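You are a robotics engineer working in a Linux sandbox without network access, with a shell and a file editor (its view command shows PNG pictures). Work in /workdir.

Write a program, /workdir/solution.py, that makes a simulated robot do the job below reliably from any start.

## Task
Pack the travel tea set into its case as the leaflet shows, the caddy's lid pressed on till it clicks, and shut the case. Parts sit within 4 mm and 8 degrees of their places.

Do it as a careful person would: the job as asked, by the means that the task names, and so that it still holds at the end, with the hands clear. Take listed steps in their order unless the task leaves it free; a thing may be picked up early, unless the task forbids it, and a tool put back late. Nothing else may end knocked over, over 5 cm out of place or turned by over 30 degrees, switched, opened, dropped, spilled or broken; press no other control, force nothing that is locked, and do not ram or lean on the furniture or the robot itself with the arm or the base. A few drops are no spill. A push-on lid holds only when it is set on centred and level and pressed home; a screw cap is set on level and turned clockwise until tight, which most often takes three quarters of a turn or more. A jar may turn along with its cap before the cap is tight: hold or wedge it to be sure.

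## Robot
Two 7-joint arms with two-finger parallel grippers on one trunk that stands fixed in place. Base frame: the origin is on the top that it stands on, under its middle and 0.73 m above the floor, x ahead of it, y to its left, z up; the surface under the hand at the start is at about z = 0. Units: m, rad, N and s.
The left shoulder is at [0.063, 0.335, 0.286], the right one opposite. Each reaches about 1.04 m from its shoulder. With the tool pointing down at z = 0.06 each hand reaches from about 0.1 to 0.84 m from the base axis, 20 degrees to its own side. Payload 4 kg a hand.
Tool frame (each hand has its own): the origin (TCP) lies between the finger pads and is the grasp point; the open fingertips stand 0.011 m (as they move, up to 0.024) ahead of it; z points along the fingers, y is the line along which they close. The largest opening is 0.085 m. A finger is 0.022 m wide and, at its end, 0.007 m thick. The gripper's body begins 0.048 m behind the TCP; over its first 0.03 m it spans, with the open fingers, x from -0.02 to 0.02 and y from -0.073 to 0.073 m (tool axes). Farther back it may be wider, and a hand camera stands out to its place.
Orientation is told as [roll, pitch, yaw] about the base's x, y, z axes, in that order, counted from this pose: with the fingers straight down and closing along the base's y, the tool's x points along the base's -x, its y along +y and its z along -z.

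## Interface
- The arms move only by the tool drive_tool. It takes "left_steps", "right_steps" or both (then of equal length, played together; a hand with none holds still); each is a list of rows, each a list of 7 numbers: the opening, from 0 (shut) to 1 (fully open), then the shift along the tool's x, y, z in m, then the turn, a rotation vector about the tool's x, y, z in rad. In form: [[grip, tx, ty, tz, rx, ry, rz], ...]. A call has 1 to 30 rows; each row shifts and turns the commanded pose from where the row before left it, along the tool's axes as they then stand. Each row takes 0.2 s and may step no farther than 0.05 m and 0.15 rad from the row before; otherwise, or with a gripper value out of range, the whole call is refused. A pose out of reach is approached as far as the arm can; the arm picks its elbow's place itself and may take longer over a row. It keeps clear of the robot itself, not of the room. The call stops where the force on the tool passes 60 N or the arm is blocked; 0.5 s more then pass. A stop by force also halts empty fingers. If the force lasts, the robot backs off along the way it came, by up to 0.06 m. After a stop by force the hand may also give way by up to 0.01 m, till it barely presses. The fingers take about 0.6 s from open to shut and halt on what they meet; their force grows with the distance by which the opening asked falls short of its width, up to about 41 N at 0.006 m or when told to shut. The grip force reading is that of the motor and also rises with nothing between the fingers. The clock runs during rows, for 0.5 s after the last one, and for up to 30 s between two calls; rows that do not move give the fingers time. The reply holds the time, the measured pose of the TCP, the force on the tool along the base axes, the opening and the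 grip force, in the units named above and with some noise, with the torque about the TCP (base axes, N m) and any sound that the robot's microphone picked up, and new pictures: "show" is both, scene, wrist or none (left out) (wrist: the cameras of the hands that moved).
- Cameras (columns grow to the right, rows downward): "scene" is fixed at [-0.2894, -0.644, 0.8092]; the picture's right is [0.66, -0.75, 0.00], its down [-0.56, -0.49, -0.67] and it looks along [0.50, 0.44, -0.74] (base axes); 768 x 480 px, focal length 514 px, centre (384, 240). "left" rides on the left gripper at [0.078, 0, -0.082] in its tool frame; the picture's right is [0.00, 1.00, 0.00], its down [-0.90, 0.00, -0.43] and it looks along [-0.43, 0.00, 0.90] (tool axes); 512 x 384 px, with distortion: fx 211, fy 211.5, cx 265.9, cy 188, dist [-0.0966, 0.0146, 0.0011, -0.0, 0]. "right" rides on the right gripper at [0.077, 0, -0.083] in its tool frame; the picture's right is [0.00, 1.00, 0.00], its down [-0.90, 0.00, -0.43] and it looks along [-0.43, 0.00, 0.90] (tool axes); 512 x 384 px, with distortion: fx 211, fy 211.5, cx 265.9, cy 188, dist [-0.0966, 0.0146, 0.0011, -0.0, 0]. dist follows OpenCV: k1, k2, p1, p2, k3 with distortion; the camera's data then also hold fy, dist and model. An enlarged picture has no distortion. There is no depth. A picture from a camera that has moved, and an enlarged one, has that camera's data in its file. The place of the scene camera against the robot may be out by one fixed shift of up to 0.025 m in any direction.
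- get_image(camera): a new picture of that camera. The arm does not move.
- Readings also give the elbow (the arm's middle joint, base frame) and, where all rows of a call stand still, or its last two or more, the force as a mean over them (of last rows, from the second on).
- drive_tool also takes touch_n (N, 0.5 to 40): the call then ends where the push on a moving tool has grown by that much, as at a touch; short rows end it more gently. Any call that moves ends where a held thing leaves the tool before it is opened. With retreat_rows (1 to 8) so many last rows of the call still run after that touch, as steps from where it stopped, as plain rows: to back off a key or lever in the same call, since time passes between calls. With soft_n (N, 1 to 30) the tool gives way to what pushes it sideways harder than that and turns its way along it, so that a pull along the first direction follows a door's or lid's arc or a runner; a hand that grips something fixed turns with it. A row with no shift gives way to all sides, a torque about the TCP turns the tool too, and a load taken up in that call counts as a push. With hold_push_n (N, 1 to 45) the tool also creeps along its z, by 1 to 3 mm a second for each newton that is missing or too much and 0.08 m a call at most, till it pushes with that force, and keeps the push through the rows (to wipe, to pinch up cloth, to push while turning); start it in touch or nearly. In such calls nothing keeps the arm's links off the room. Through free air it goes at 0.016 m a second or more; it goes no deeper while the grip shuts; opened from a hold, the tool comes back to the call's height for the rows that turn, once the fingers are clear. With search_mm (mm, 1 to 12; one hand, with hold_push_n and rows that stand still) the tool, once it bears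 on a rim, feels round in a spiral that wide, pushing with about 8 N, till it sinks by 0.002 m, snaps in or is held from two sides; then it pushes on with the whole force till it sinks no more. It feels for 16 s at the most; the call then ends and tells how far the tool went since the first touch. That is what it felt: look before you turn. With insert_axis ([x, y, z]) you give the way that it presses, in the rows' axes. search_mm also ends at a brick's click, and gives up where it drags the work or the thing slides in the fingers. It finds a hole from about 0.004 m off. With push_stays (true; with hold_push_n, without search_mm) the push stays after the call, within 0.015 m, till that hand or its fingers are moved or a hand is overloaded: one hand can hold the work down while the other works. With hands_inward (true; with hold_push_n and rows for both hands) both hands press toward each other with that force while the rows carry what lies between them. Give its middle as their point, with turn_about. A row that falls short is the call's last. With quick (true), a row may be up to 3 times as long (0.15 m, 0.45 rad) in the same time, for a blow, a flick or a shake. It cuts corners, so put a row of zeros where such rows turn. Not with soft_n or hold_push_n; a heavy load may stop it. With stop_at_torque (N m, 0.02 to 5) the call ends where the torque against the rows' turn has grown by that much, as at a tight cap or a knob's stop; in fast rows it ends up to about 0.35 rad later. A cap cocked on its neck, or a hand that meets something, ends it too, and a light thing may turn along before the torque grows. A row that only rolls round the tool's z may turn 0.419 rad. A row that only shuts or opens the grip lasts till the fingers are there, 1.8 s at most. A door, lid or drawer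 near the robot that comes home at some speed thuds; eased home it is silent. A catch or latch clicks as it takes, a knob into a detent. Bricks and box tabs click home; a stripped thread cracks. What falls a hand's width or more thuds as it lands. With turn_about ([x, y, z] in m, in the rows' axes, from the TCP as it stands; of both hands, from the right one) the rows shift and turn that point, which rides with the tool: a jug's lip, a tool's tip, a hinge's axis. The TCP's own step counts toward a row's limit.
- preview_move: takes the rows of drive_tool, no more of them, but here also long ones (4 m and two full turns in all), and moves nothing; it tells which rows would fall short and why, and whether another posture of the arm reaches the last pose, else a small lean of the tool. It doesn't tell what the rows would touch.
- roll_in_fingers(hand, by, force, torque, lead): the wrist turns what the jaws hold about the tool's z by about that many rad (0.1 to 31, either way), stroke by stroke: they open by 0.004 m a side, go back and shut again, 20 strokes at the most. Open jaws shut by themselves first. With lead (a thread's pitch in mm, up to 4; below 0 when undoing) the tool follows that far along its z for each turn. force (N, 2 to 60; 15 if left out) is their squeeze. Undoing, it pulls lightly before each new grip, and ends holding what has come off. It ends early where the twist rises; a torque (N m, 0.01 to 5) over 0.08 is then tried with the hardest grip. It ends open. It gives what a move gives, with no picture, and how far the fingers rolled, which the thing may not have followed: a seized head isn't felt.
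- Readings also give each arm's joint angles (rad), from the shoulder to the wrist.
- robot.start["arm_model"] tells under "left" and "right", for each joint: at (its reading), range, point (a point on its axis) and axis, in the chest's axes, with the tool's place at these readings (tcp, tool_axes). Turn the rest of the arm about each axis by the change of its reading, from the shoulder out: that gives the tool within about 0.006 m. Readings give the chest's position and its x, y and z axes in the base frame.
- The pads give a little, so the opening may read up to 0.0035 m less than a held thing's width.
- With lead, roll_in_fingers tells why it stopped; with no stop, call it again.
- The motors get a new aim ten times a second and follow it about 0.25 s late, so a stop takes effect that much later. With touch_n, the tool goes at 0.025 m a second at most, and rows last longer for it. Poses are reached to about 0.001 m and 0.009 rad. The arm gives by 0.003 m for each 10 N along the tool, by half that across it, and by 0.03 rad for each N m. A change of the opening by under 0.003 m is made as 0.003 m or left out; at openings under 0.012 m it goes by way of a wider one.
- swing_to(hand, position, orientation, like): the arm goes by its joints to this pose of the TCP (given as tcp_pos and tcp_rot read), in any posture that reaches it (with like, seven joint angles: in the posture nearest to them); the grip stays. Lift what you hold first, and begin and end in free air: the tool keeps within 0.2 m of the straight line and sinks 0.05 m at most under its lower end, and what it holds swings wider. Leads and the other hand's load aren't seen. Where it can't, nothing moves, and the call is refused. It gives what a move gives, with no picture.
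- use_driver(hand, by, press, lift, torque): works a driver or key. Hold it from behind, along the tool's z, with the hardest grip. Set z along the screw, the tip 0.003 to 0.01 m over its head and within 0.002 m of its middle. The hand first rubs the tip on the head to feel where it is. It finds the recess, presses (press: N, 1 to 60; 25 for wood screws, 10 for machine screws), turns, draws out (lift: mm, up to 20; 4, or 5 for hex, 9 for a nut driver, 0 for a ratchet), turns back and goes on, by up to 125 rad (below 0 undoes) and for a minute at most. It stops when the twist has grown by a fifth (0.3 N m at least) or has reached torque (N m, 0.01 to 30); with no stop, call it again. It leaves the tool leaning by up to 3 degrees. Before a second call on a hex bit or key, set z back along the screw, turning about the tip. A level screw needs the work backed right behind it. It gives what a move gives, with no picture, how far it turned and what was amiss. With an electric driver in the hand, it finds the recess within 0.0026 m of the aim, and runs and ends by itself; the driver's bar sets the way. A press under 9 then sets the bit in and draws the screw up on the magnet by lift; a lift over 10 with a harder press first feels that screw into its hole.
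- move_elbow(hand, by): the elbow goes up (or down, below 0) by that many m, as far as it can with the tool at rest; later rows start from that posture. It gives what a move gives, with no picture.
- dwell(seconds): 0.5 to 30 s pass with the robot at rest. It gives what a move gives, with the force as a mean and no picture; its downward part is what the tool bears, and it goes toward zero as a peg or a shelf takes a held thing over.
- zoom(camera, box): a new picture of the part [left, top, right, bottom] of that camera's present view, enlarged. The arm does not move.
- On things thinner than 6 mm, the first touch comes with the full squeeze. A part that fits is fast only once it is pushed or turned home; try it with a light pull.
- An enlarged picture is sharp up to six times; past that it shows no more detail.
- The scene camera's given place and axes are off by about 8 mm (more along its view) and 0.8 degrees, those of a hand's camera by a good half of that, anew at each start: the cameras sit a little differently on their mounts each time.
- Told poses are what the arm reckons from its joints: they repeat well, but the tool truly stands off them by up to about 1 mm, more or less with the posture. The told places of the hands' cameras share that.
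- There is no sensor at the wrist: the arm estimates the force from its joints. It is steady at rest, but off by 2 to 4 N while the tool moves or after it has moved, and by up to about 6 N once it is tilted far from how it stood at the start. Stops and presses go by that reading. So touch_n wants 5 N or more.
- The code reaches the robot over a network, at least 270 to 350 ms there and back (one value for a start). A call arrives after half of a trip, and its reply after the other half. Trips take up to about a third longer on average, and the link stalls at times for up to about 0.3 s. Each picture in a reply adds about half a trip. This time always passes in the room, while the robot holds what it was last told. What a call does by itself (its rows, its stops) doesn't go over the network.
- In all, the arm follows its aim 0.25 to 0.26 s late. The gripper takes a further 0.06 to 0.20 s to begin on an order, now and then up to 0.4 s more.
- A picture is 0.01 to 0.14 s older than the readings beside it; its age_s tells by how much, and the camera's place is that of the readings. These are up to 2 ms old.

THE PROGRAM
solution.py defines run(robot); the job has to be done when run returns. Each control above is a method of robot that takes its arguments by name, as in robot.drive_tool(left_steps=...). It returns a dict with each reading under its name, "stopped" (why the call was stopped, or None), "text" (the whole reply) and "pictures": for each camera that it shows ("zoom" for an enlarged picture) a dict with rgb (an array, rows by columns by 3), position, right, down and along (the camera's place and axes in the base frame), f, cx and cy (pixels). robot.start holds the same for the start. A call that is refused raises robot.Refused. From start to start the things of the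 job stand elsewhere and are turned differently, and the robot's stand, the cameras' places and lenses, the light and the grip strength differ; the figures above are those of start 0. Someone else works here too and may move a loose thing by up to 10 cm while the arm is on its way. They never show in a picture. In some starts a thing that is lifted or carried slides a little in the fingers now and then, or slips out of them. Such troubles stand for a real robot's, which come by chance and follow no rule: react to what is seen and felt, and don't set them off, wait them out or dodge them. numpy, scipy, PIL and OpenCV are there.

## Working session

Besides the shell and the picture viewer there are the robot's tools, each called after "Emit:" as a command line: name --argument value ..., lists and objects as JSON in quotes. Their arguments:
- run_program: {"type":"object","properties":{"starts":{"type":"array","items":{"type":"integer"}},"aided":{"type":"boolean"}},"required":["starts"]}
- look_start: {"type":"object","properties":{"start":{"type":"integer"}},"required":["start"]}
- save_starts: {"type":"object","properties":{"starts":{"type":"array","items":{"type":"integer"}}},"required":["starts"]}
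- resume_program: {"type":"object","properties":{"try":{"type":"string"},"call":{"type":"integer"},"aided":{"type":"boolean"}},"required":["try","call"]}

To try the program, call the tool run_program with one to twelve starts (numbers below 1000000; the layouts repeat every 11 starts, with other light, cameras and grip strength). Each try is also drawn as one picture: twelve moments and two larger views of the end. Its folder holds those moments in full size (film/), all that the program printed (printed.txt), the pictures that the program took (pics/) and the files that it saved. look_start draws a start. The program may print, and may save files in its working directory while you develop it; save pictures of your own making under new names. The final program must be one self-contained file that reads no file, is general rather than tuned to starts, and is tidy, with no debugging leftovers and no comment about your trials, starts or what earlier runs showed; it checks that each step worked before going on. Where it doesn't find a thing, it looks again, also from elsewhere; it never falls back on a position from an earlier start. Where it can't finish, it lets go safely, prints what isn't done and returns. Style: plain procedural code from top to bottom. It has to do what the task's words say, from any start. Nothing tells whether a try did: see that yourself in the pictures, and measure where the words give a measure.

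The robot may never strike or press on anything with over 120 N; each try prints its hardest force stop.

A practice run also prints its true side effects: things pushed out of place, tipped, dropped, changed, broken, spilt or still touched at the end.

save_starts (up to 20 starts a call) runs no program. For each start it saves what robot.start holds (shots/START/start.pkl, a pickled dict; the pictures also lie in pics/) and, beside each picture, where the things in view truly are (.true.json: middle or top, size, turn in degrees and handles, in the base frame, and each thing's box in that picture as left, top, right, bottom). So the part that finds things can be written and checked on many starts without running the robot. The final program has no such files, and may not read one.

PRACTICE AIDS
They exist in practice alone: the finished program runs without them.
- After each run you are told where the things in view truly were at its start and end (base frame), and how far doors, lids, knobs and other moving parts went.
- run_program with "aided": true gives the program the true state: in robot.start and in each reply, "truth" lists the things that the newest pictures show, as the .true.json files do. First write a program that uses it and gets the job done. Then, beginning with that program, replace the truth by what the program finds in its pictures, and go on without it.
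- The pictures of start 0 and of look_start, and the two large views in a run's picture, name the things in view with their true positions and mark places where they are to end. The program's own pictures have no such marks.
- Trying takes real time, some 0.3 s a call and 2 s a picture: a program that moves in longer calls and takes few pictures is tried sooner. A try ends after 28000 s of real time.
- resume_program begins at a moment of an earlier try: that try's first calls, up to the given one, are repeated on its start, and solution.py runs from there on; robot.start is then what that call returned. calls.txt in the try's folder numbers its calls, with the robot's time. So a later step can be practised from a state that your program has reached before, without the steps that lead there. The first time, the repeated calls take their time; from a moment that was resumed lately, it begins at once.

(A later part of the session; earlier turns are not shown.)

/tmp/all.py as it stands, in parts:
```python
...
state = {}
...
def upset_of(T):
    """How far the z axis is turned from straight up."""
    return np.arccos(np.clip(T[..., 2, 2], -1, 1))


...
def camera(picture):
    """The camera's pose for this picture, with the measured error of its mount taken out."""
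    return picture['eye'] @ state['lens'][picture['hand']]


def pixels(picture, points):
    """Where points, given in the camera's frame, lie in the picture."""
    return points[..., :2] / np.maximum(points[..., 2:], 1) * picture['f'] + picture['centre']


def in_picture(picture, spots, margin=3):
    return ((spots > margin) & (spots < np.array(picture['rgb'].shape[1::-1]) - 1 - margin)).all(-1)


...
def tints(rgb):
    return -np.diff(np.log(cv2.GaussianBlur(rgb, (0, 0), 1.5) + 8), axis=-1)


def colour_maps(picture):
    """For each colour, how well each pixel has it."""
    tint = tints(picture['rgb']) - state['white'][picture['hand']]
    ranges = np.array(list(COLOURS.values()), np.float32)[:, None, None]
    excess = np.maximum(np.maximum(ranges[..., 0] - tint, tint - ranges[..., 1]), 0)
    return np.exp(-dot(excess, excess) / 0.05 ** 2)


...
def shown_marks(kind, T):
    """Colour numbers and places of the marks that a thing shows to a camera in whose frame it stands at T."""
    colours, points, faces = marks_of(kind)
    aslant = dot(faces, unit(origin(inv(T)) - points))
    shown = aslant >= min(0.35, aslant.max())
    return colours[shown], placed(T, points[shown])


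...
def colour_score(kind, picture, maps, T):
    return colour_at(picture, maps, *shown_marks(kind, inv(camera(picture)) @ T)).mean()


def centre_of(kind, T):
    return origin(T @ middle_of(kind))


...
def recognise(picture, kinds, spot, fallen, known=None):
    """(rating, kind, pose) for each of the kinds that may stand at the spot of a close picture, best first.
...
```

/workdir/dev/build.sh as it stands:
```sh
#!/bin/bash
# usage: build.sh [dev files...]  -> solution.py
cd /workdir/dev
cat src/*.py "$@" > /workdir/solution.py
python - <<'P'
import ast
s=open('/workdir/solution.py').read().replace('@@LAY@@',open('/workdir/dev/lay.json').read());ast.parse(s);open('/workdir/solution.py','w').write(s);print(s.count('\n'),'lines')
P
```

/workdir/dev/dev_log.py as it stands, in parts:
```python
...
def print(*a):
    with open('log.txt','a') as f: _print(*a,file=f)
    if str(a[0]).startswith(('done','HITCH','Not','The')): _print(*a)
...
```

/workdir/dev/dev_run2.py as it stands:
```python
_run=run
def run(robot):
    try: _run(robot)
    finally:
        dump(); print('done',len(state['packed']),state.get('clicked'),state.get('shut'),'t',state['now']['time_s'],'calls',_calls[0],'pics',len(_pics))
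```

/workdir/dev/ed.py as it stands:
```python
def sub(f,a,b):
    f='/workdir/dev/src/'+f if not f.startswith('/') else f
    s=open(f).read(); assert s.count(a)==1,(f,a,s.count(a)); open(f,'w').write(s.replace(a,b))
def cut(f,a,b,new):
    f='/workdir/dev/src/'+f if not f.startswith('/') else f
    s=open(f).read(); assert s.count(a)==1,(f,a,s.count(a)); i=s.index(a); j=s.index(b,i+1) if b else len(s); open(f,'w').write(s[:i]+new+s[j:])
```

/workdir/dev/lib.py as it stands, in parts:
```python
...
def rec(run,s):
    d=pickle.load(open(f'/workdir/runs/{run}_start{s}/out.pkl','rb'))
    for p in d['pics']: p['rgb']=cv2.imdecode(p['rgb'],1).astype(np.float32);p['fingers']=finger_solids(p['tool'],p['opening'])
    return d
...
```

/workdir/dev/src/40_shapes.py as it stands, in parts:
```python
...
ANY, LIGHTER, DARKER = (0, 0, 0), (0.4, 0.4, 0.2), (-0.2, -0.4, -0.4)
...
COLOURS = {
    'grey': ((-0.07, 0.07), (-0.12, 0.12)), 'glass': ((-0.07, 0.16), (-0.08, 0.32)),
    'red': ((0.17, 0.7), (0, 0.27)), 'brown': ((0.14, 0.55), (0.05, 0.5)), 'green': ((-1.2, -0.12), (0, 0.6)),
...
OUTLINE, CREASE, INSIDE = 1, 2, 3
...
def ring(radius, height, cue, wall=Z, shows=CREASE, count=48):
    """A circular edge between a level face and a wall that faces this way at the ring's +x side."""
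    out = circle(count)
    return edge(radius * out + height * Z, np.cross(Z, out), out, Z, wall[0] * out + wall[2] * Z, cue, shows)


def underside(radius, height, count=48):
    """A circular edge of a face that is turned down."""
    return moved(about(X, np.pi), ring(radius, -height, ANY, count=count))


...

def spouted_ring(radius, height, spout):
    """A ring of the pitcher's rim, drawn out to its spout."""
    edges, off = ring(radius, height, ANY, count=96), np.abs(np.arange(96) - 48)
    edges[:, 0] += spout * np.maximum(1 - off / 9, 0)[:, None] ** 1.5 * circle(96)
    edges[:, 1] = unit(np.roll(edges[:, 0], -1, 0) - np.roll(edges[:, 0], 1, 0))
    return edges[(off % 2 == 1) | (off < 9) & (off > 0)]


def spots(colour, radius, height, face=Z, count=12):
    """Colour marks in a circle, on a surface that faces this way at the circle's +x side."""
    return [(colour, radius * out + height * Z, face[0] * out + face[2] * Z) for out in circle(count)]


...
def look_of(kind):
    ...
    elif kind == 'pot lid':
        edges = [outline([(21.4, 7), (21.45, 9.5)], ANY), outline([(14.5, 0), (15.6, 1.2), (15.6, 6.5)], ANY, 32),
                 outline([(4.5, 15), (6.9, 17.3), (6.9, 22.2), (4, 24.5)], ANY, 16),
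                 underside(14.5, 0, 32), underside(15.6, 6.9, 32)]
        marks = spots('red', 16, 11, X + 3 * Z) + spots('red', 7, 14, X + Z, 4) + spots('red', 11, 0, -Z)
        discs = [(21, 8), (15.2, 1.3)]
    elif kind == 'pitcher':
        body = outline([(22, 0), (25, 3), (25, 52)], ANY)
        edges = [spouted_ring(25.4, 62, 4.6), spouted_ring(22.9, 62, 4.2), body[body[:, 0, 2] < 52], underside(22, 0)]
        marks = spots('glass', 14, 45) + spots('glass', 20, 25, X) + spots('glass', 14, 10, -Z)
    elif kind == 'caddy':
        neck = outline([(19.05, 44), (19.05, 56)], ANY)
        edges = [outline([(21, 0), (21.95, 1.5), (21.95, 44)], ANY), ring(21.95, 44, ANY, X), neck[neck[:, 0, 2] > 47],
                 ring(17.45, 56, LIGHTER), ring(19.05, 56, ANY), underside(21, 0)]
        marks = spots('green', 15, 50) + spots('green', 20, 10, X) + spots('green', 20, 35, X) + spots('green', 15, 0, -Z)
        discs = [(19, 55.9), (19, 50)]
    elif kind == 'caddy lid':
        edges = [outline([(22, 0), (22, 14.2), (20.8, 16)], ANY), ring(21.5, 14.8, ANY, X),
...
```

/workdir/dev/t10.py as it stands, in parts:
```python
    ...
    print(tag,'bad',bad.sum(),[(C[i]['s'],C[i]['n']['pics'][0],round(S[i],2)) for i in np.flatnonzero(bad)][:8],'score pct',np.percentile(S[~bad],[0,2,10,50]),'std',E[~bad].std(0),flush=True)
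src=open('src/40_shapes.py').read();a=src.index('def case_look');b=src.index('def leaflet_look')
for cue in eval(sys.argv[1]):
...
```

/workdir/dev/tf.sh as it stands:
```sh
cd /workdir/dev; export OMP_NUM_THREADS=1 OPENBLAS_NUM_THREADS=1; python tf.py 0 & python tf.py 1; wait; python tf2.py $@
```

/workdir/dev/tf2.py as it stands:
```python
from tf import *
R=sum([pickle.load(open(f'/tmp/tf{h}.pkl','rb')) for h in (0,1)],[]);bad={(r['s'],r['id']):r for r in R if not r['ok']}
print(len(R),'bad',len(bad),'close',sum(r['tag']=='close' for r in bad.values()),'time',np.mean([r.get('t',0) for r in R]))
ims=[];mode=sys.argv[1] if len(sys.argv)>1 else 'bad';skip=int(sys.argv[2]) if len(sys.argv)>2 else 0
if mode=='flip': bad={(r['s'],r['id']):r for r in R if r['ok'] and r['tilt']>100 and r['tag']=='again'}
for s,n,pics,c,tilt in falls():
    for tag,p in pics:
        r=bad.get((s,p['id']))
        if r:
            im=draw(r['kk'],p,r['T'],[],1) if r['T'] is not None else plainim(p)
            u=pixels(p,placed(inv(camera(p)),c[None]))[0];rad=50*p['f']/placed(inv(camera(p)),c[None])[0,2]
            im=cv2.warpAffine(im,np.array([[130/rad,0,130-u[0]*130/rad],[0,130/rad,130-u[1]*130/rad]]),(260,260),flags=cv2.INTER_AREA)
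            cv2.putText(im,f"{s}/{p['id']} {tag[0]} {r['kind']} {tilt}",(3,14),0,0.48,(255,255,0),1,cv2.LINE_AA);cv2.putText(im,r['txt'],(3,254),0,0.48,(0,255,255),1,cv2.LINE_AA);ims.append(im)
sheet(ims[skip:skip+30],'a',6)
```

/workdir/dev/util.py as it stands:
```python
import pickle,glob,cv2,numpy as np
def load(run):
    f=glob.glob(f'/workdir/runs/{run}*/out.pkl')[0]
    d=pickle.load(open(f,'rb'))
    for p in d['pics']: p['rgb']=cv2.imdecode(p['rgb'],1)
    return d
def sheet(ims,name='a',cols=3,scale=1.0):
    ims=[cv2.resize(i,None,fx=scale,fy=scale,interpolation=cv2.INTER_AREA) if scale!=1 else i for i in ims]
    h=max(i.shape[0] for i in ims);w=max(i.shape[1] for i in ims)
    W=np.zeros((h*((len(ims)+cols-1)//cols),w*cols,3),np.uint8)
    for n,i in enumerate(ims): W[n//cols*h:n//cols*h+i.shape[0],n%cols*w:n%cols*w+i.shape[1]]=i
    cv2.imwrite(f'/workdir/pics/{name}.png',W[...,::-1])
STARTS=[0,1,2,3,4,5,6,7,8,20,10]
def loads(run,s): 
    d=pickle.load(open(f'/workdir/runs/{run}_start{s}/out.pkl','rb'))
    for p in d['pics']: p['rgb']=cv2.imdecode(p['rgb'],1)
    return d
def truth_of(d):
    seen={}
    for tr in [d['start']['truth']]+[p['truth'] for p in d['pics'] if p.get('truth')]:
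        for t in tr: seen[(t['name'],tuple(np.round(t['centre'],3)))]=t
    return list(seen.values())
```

View /workdir/pics/a.png

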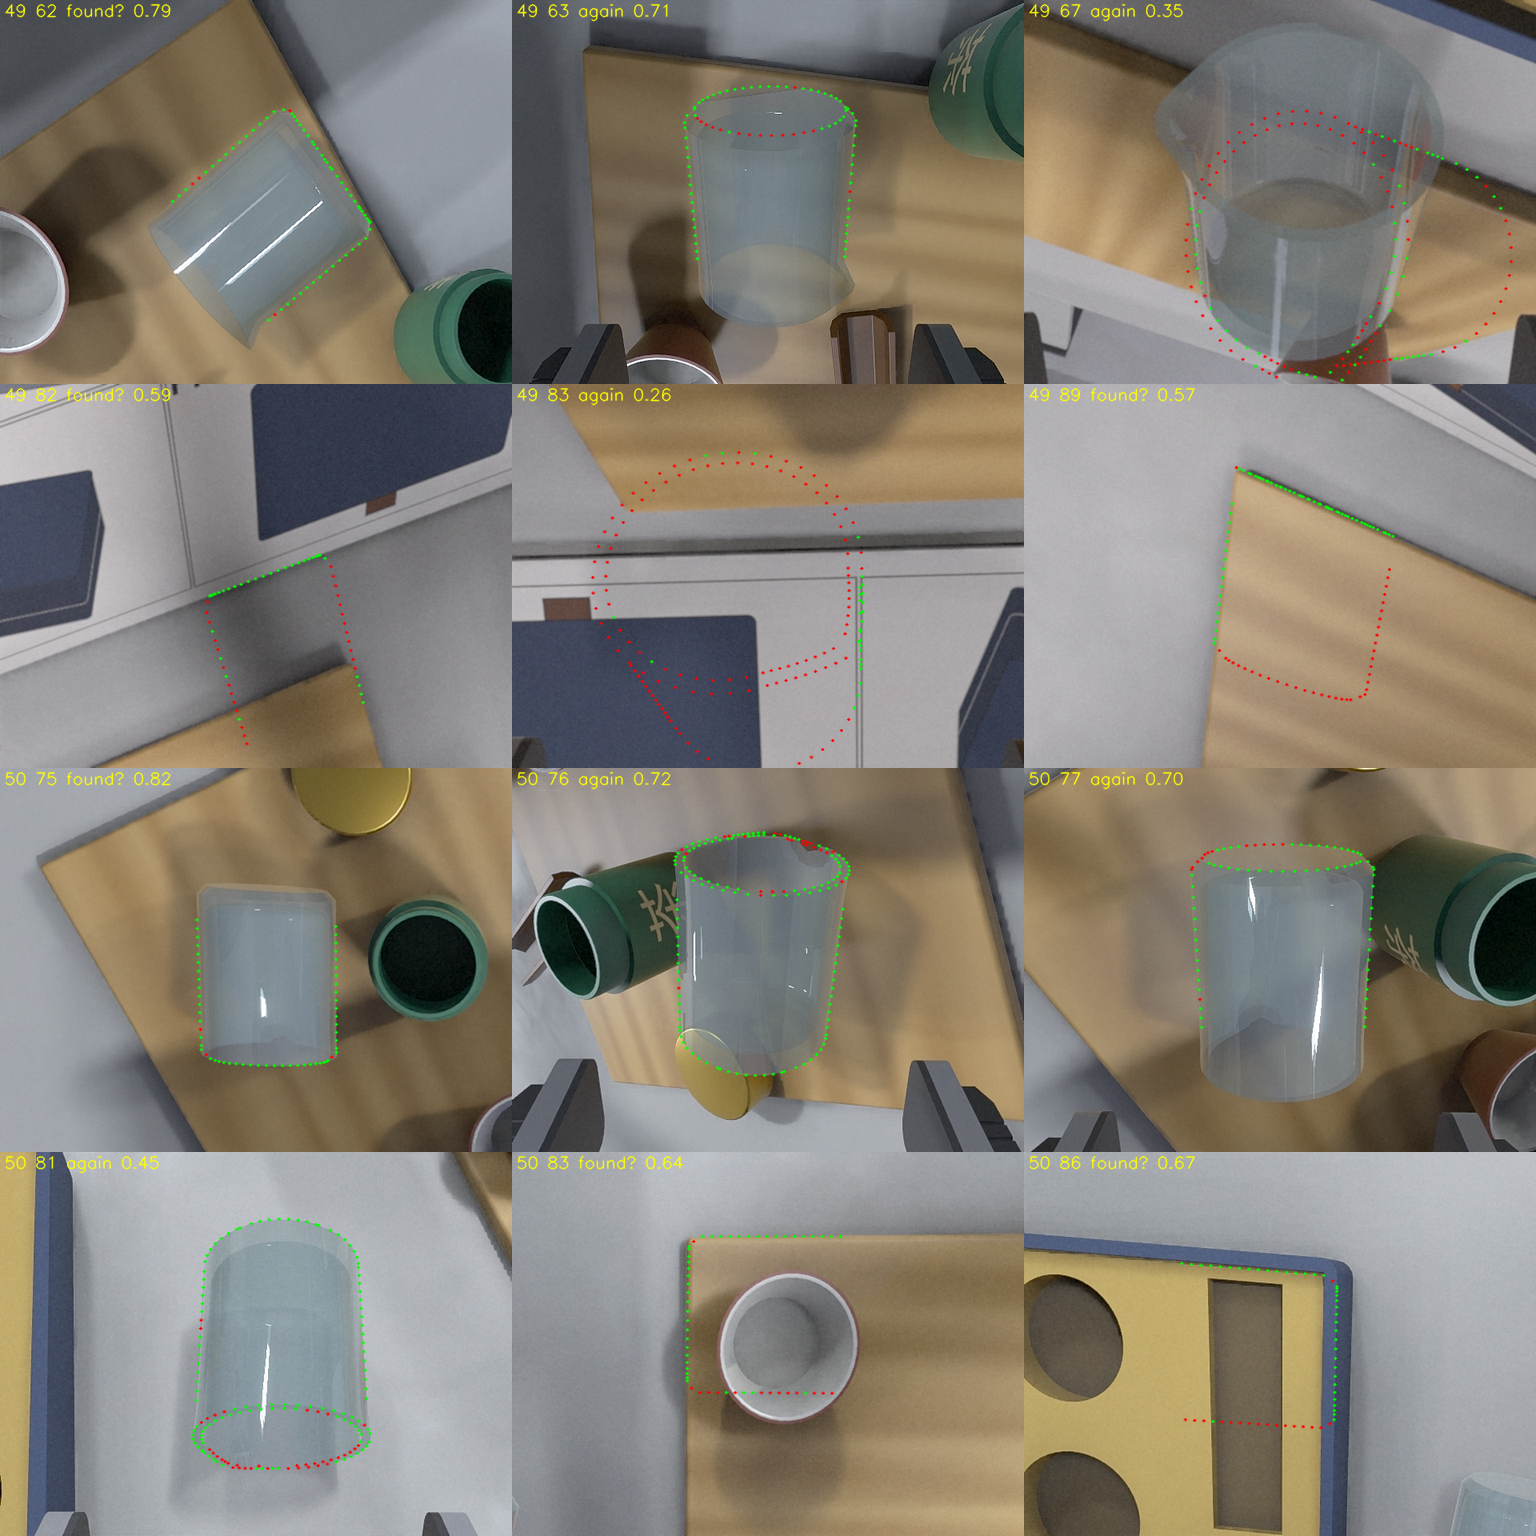

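```bash
cd /workdir/dev; export OMP_NUM_THREADS=1; cat > t32.py <<'E'
from lib import *
import os
_calls=[0]
rows=[]
for run,ss in (('026',(44,46,47,49,50)),('023',range(33,43))):
 for s in ss:
  d=rec(run,s)
  for n in d['notes']:
    if n['kind']=='pitcher' and n['what'] in('again','found?','measure','load') and n['score']>0.44:
        st=pickle.loads(n['state']);state.update(st);p=d['pics'][n['pics'][0]]
        tr=[t for t in p['truth'] or [] if t['name']=='glass tea pitcher']
        if not tr or norm(np.array(tr[0]['centre'])*1e3-centre_of('pitcher',n['T']))>6 or n['what'] in('load','measure'): continue
        col,pts=shown_marks('pitcher',inv(camera(p))@n['T']);u=pixels(p,pts);ok=in_picture(p,u);u=u[ok].astype(int)
        t=(tints(p['rgb'])-state['white'][p['hand']])[u[:,1],u[:,0]]
        print(run,s,n['what'],'upset %3d'%np.degrees(upset_of(n['T'])),'z %2d'%(centre_of('pitcher',n['T'])[2]),'rate %.2f col %.2f'%(n['score'],colour_score('pitcher',p,colour_maps(p),n['T'])),np.percentile(t[:,0],[10,50,90]).round(2),np.percentile(t[:,1],[10,50,90]).round(2))
E
python t32.py
```

```text
026 44 found? upset   0 z 39 rate 0.79 col 1.00 [0.01 0.09 0.12] [0.08 0.23 0.29]
026 44 again upset   0 z 39 rate 0.86 col 0.85 [-0.11 -0.05 -0.  ] [-0.02  0.02  0.17]
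026 44 found? upset  26 z 55 rate 0.71 col 1.00 [-0.06  0.01  0.06] [-0.02  0.07  0.26]
026 44 again upset  26 z 55 rate 0.70 col 0.67 [-0.03  0.03  0.1 ] [0.07 0.27 0.46]
026 46 found? upset   0 z 38 rate 0.92 col 1.00 [-0.    0.01  0.12] [0.01 0.02 0.18]
026 46 again upset   0 z 38 rate 0.83 col 0.79 [-0.23 -0.08 -0.05] [-0.02 -0.01  0.08]
026 46 found? upset  90 z 35 rate 0.87 col 0.80 [-0.1  -0.09 -0.08] [-0.04 -0.03 -0.02]
026 46 again upset  90 z 34 rate 0.91 col 0.61 [-0.12 -0.11 -0.09] [-0.04 -0.03 -0.02]
026 46 found? upset  89 z 24 rate 0.73 col 0.67 [-0.12 -0.1  -0.05] [-0.03 -0.02  0.  ]
026 46 again upset  90 z 24 rate 0.73 col 0.36 [-0.13 -0.12 -0.12] [-0.04 -0.03 -0.03]
026 46 again upset  90 z 31 rate 0.88 col 0.89 [-0.1  -0.08 -0.07] [-0.02 -0.01 -0.  ]
026 46 again upset  89 z 32 rate 0.76 col 1.00 [0.02 0.07 0.08] [0.06 0.19 0.25]
026 47 found? upset   0 z 39 rate 0.78 col 1.00 [-0.07  0.    0.05] [0.02 0.08 0.13]
026 47 again upset   0 z 39 rate 0.65 col 0.74 [-0.11 -0.08 -0.02] [-0.01  0.01  0.11]
026 47 found? upset  91 z 30 rate 0.76 col 0.91 [-0.09 -0.08  0.  ] [0.   0.01 0.05]
026 47 again upset  91 z 33 rate 0.47 col 0.38 [-0.15 -0.12 -0.1 ] [-0.02 -0.01  0.03]
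026 47 again upset  89 z 33 rate 0.71 col 0.91 [-0.1  -0.05 -0.02] [0.01 0.05 0.09]
026 47 again upset  89 z 33 rate 0.65 col 0.84 [-0.1  -0.09 -0.07] [-0.    0.    0.03]
026 47 again upset  90 z 33 rate 0.57 col 0.96 [-0.08 -0.08 -0.06] [0.   0.01 0.02]
026 49 found? upset   0 z 40 rate 0.83 col 1.00 [0.03 0.06 0.08] [0.06 0.12 0.15]
026 49 again upset   0 z 39 rate 0.80 col 1.00 [-0.05 -0.04 -0.02] [0.04 0.06 0.08]
026 49 found? upset  89 z 34 rate 0.79 col 0.93 [-0.09 -0.08 -0.07] [0.01 0.02 0.05]
026 49 again upset  90 z 33 rate 0.71 col 0.94 [-0.09 -0.08 -0.04] [0.02 0.03 0.08]
026 50 found? upset   0 z 39 rate 0.88 col 1.00 [0.   0.03 0.06] [-0.02  0.06  0.1 ]
026 50 again upset   0 z 39 rate 0.86 col 1.00 [-0.07 -0.06 -0.03] [-0.    0.01  0.03]
026 50 found? upset  93 z 35 rate 0.82 col 0.86 [-0.09 -0.09 -0.08] [-0.04 -0.03 -0.01]
026 50 again upset  90 z 33 rate 0.72 col 0.92 [-0.09 -0.08 -0.05] [-0.03 -0.    0.03]
026 50 again upset  90 z 31 rate 0.70 col 0.78 [-0.11 -0.09 -0.08] [-0.01 -0.   -0.  ]
026 50 again upset  89 z 24 rate 0.45 col 0.27 [-0.14 -0.13 -0.12] [-0.05 -0.04 -0.02]
026 50 found? upset  90 z 29 rate 0.59 col 0.37 [-0.13 -0.12 -0.11] [-0.05 -0.05 -0.03]
026 50 again upset  90 z 20 rate 0.65 col 0.42 [-0.12 -0.11 -0.11] [-0.05 -0.04 -0.04]
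026 50 again upset  90 z 24 rate 0.52 col 0.38 [-0.13 -0.12 -0.11] [-0.05 -0.04 -0.03]
026 50 again upset  90 z 24 rate 0.58 col 0.33 [-0.13 -0.12 -0.12] [-0.03 -0.02 -0.01]
026 50 again upset   0 z 31 rate 0.70 col 0.98 [-0.08 -0.06 -0.06] [-0.03 -0.03 -0.01]
023 33 found? upset   0 z 39 rate 0.70 col 1.00 [-0.04 -0.01  0.07] [0.04 0.07 0.19]
023 33 again upset   0 z 39 rate 0.70 col 1.00 [-0.02  0.05  0.1 ] [0.06 0.13 0.24]
023 33 again upset   0 z 39 rate 0.78 col 0.99 [-0.08 -0.03  0.02] [0.02 0.03 0.14]
023 34 found? upset   0 z 40 rate 0.88 col 1.00 [-0.01  0.02  0.03] [0.   0.03 0.09]
023 34 again upset   0 z 39 rate 0.83 col 0.99 [-0.08 -0.06 -0.05] [-0.03  0.01  0.01]
023 34 again upset   0 z 39 rate 0.82 col 0.81 [-0.12 -0.07 -0.04] [-0.01  0.01  0.02]
023 34 again upset   0 z 39 rate 0.92 col 1.00 [-0.03 -0.01  0.04] [0.02 0.04 0.05]
023 35 found? upset   0 z 40 rate 0.87 col 1.00 [-0.02 -0.    0.01] [0.01 0.02 0.03]
023 35 again upset   0 z 39 rate 0.92 col 1.00 [-0.03  0.03  0.09] [0.   0.07 0.15]
023 36 found? upset   0 z 39 rate 0.76 col 1.00 [-0.02  0.04  0.09] [0.03 0.1  0.16]
023 36 again upset   0 z 39 rate 0.74 col 0.95 [-0.09 -0.07 -0.03] [-0.01  0.03  0.07]
023 37 found? upset   0 z 39 rate 0.80 col 1.00 [-0.02  0.04  0.08] [0.01 0.06 0.14]
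023 37 again upset   0 z 39 rate 0.85 col 1.00 [-0.06 -0.01  0.08] [0.02 0.04 0.2 ]
023 38 found? upset   0 z 39 rate 0.85 col 1.00 [0.06 0.09 0.1 ] [0.1  0.15 0.17]
023 38 again upset   0 z 39 rate 0.85 col 1.00 [0.05 0.07 0.12] [0.09 0.12 0.27]
023 39 found? upset   0 z 41 rate 0.83 col 1.00 [0.01 0.03 0.03] [0.02 0.04 0.06]
023 39 again upset   0 z 39 rate 0.77 col 0.61 [-0.12 -0.11 -0.06] [0.   0.01 0.03]
023 40 found? upset  10 z 40 rate 0.80 col 1.00 [-0.02  0.02  0.02] [0.01 0.02 0.04]
023 40 again upset   0 z 39 rate 0.93 col 1.00 [-0.02  0.04  0.06] [-0.    0.09  0.11]
023 40 again upset   0 z 39 rate 0.93 col 1.00 [-0.02  0.04  0.09] [0.   0.06 0.15]
023 41 found? upset   0 z 39 rate 0.78 col 1.00 [0.01 0.07 0.09] [0.07 0.11 0.12]
023 41 again upset   0 z 39 rate 0.84 col 1.00 [-0.05 -0.02  0.01] [0.01 0.08 0.12]
023 42 found? upset   0 z 38 rate 0.83 col 0.99 [-0.07 -0.01  0.03] [0.   0.04 0.1 ]
023 42 again upset   0 z 39 rate 0.78 col 1.00 [0.02 0.04 0.08] [0.05 0.1  0.17]
```

```bash
cd /workdir/dev; export OMP_NUM_THREADS=1; cat > e1.py <<'E'
from ed import *
sub('40_shapes.py',"'glass': ((-0.07, 0.16), (-0.08, 0.32)),","'glass': ((-0.13, 0.16), (-0.08, 0.32)), 'aqua': ((-0.2, -0.06), (-0.08, 0.12)),")
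sub('40_shapes.py',"spots('glass', 20, 25, X)","spots('aqua', 20, 30, X, 20)")
sub('40_shapes.py','''def spouted_ring(radius, height, spout):
    """A ring of the pitcher's rim, drawn out to its spout."""
    edges, off = ring(radius, height, ANY, count=96), np.abs(np.arange(96) - 48)''','''def spouted(edges, spout):
    """A ring of 96 samples of the pitcher's rim, drawn out to its spout."""
    off = np.abs(np.arange(96) - 48)''')
sub('40_shapes.py',"""        edges = [spouted_ring(25.4, 62, 4.6), spouted_ring(22.9, 62, 4.2), body[body[:, 0, 2] < 52], underside(22, 0)]""",
"""        edges = [spouted(ring(25.4, 62, ANY, -Z, OUTLINE, 96), 4.6), spouted(ring(22.9, 62, ANY, count=96), 4.2),
                 body[body[:, 0, 2] < 52], underside(22, 0)]""")
E
python e1.py; python t32.py | awk '{print $1,$2,$3,$5,$9,$11}' | paste - - - | head -30; cat > t33.py <<'E'
from lib import *
_calls=[0]
ims=[]
for s in (49,50,46,47):
  d=rec('026',s)
  for n in d['notes']:
    if n['kind']=='pitcher' and upset_of(n['T'])>0.8 and (n['what']=='again' or n['what']=='found?' and n['score']>0.55):
        state.update(pickle.loads(n['state']));p=d['pics'][n['pics'][0]]
        known=[q for q in state['parts'] if q['kind']=='pitcher'] if n['what']=='again' else []
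        r=recognise(p,['pitcher'],centre_of('pitcher',n['before'] if known else n['T']),True,known[0] if known else None)
        tr=[t for t in p['truth'] or [] if t['name']=='glass tea pitcher']
        e=lambda T: round(norm(np.array(tr[0]['centre'])*1e3-centre_of('pitcher',T))) if tr else None
        print(s,n['pics'],n['what'],'old %.2f'%n['score'],e(n['T']),'new',[(round(float(x[0]),2),e(x[2]),round(np.degrees(upset_of(x[2])))) for x in r])
E
python t33.py
```

```text
026 44 found? 0 0.79 0.90	026 44 again 0 0.86 0.80	026 44 found? 26 0.71 0.93
026 44 again 26 0.70 0.53	026 46 found? 0 0.92 1.00	026 46 again 0 0.83 0.97
026 46 found? 90 0.87 1.00	026 46 again 90 0.91 1.00	026 46 found? 89 0.73 1.00
026 46 again 90 0.73 1.00	026 46 again 90 0.88 1.00	026 46 again 89 0.76 1.00
026 47 found? 0 0.78 0.91	026 47 again 0 0.65 0.95	026 47 found? 91 0.76 0.98
026 47 again 91 0.47 1.00	026 47 again 89 0.71 0.97	026 47 again 89 0.65 0.99
026 47 again 90 0.57 1.00	026 49 found? 0 0.83 1.00	026 49 again 0 0.80 0.81
026 49 found? 89 0.79 0.98	026 49 again 90 0.71 0.99	026 50 found? 0 0.88 0.81
026 50 again 0 0.86 0.78	026 50 found? 93 0.82 1.00	026 50 again 90 0.72 0.99
026 50 again 90 0.70 1.00	026 50 again 89 0.45 1.00	026 50 found? 90 0.59 1.00
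026 50 again 90 0.65 1.00	026 50 again 90 0.52 1.00	026 50 again 90 0.58 0.90
026 50 again 0 0.70 1.00	023 33 found? 0 0.70 0.73	023 33 again 0 0.70 0.83
023 33 again 0 0.78 0.85	023 34 found? 0 0.88 1.00	023 34 again 0 0.83 0.96
023 34 again 0 0.82 0.94	023 34 again 0 0.92 0.90	023 35 found? 0 0.87 1.00
023 35 again 0 0.92 1.00	023 36 found? 0 0.76 0.89	023 36 again 0 0.74 0.91
023 37 found? 0 0.80 1.00	023 37 again 0 0.85 0.91	023 38 found? 0 0.85 1.00
023 38 again 0 0.85 1.00	023 39 found? 0 0.83 1.00	023 39 again 0 0.77 0.99
023 40 found? 10 0.80 1.00	023 40 again 0 0.93 0.80	023 40 again 0 0.93 1.00
023 41 found? 0 0.78 1.00	023 41 again 0 0.84 0.81	023 42 found? 0 0.83 0.89
023 42 again 0 0.78 1.00		
49 [62] found? old 0.79 2 new [(0.71, 3, 89)]
49 [63] again old 0.71 1 new [(0.65, 1, 90)]
49 [67] again old 0.35 17 new [(0.35, 17, 70)]
49 [82] found? old 0.59 145 new []
49 [83] again old 0.26 142 new [(0.26, 142, 100)]
49 [89] found? old 0.57 216 new []
49 [90] again old 0.47 216 new [(0.09, 217, 76)]
49 [91] again old 0.31 237 new [(0.06, 216, 99)]
49 [102] found? old 0.61 444 new [(0.34, 451, 110)]
49 [105] found? old 0.59 495 new []
49 [106] again old 0.52 499 new [(0.39, 496, 59)]
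49 [107] again old 0.25 499 new [(0.01, 502, 112)]
49 [109] found? old 0.55 565 new [(0.54, 565, 92)]
49 [112] found? old 0.82 547 new [(0.65, 541, 91)]
49 [115] found? old 0.72 558 new [(0.26, 552, 92)]
49 [116] again old 0.04 554 new [(0.03, 556, 98)]
49 [118] found? old 0.71 526 new [(0.65, 520, 89)]
49 [119] again old 0.44 507 new [(0.16, 508, 89)]
50 [75] found? old 0.82 3 new [(0.74, 2, 90)]
50 [76] again old 0.72 1 new [(0.72, 1, 90)]
50 [77] again old 0.70 2 new [(0.65, 1, 90)]
50 [81] again old 0.45 1 new [(0.66, 1, 90)]
50 [83] found? old 0.64 151 new [(0.3, 137, 165)]
50 [86] found? old 0.67 127 new []
50 [87] again old 0.02 121 new [(-0.0, 121, 87)]
50 [95] found? old 0.55 127 new []
50 [96] again old 0.42 112 new [(0.13, 117, 110)]
50 [105] found? old 0.60 131 new []
50 [106] again old 0.48 115 new [(0.26, 125, 98)]
50 [107] again old 0.63 125 new [(0.03, 113, 61)]
50 [108] again old 0.30 120 new [(0.1, 125, 97)]
50 [119] found? old 0.61 126 new []
50 [120] again old 0.51 131 new [(-0.02, 125, 66)]
50 [121] again old 0.45 127 new [(0.09, 132, 77)]
50 [129] found? old 0.59 4 new [(0.73, 4, 90)]
50 [130] again old 0.65 5 new [(0.59, 1, 90)]
50 [131] again old 0.52 1 new [(0.63, 1, 90)]
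50 [132] again old 0.58 2 new [(0.77, 2, 90)]
46 [64] found? old 0.87 3 new [(0.89, 2, 91)]
46 [65] again old 0.91 1 new [(0.8, 1, 90)]
46 [73] found? old 0.73 1 new [(0.66, 0, 90)]
46 [74] again old 0.73 1 new [(0.8, 0, 90)]
46 [78] again old 0.88 1 new [(0.88, 1, 90)]
46 [79] again old 0.76 1 new [(0.76, 1, 90)]
47 [74] found? old 0.76 3 new [(0.68, 1, 91)]
47 [75] again old 0.47 1 new [(0.57, 1, 91)]
47 [79] again old 0.71 1 new [(0.71, 1, 90)]
47 [80] again old 0.65 1 new [(0.58, 1, 90)]
47 [84] again old 0.57 1 new [(0.57, 1, 90)]
```

```bash
cd /workdir/dev; export OMP_NUM_THREADS=1; bash tf.sh 2>&1 | tail -5; ./build.sh dev_log.py dev_run2.py; rm -rf src_027; cp -r src src_027
```

```text
189 bad 6 close 2 time 1.0990110970048046
2183 lines
```

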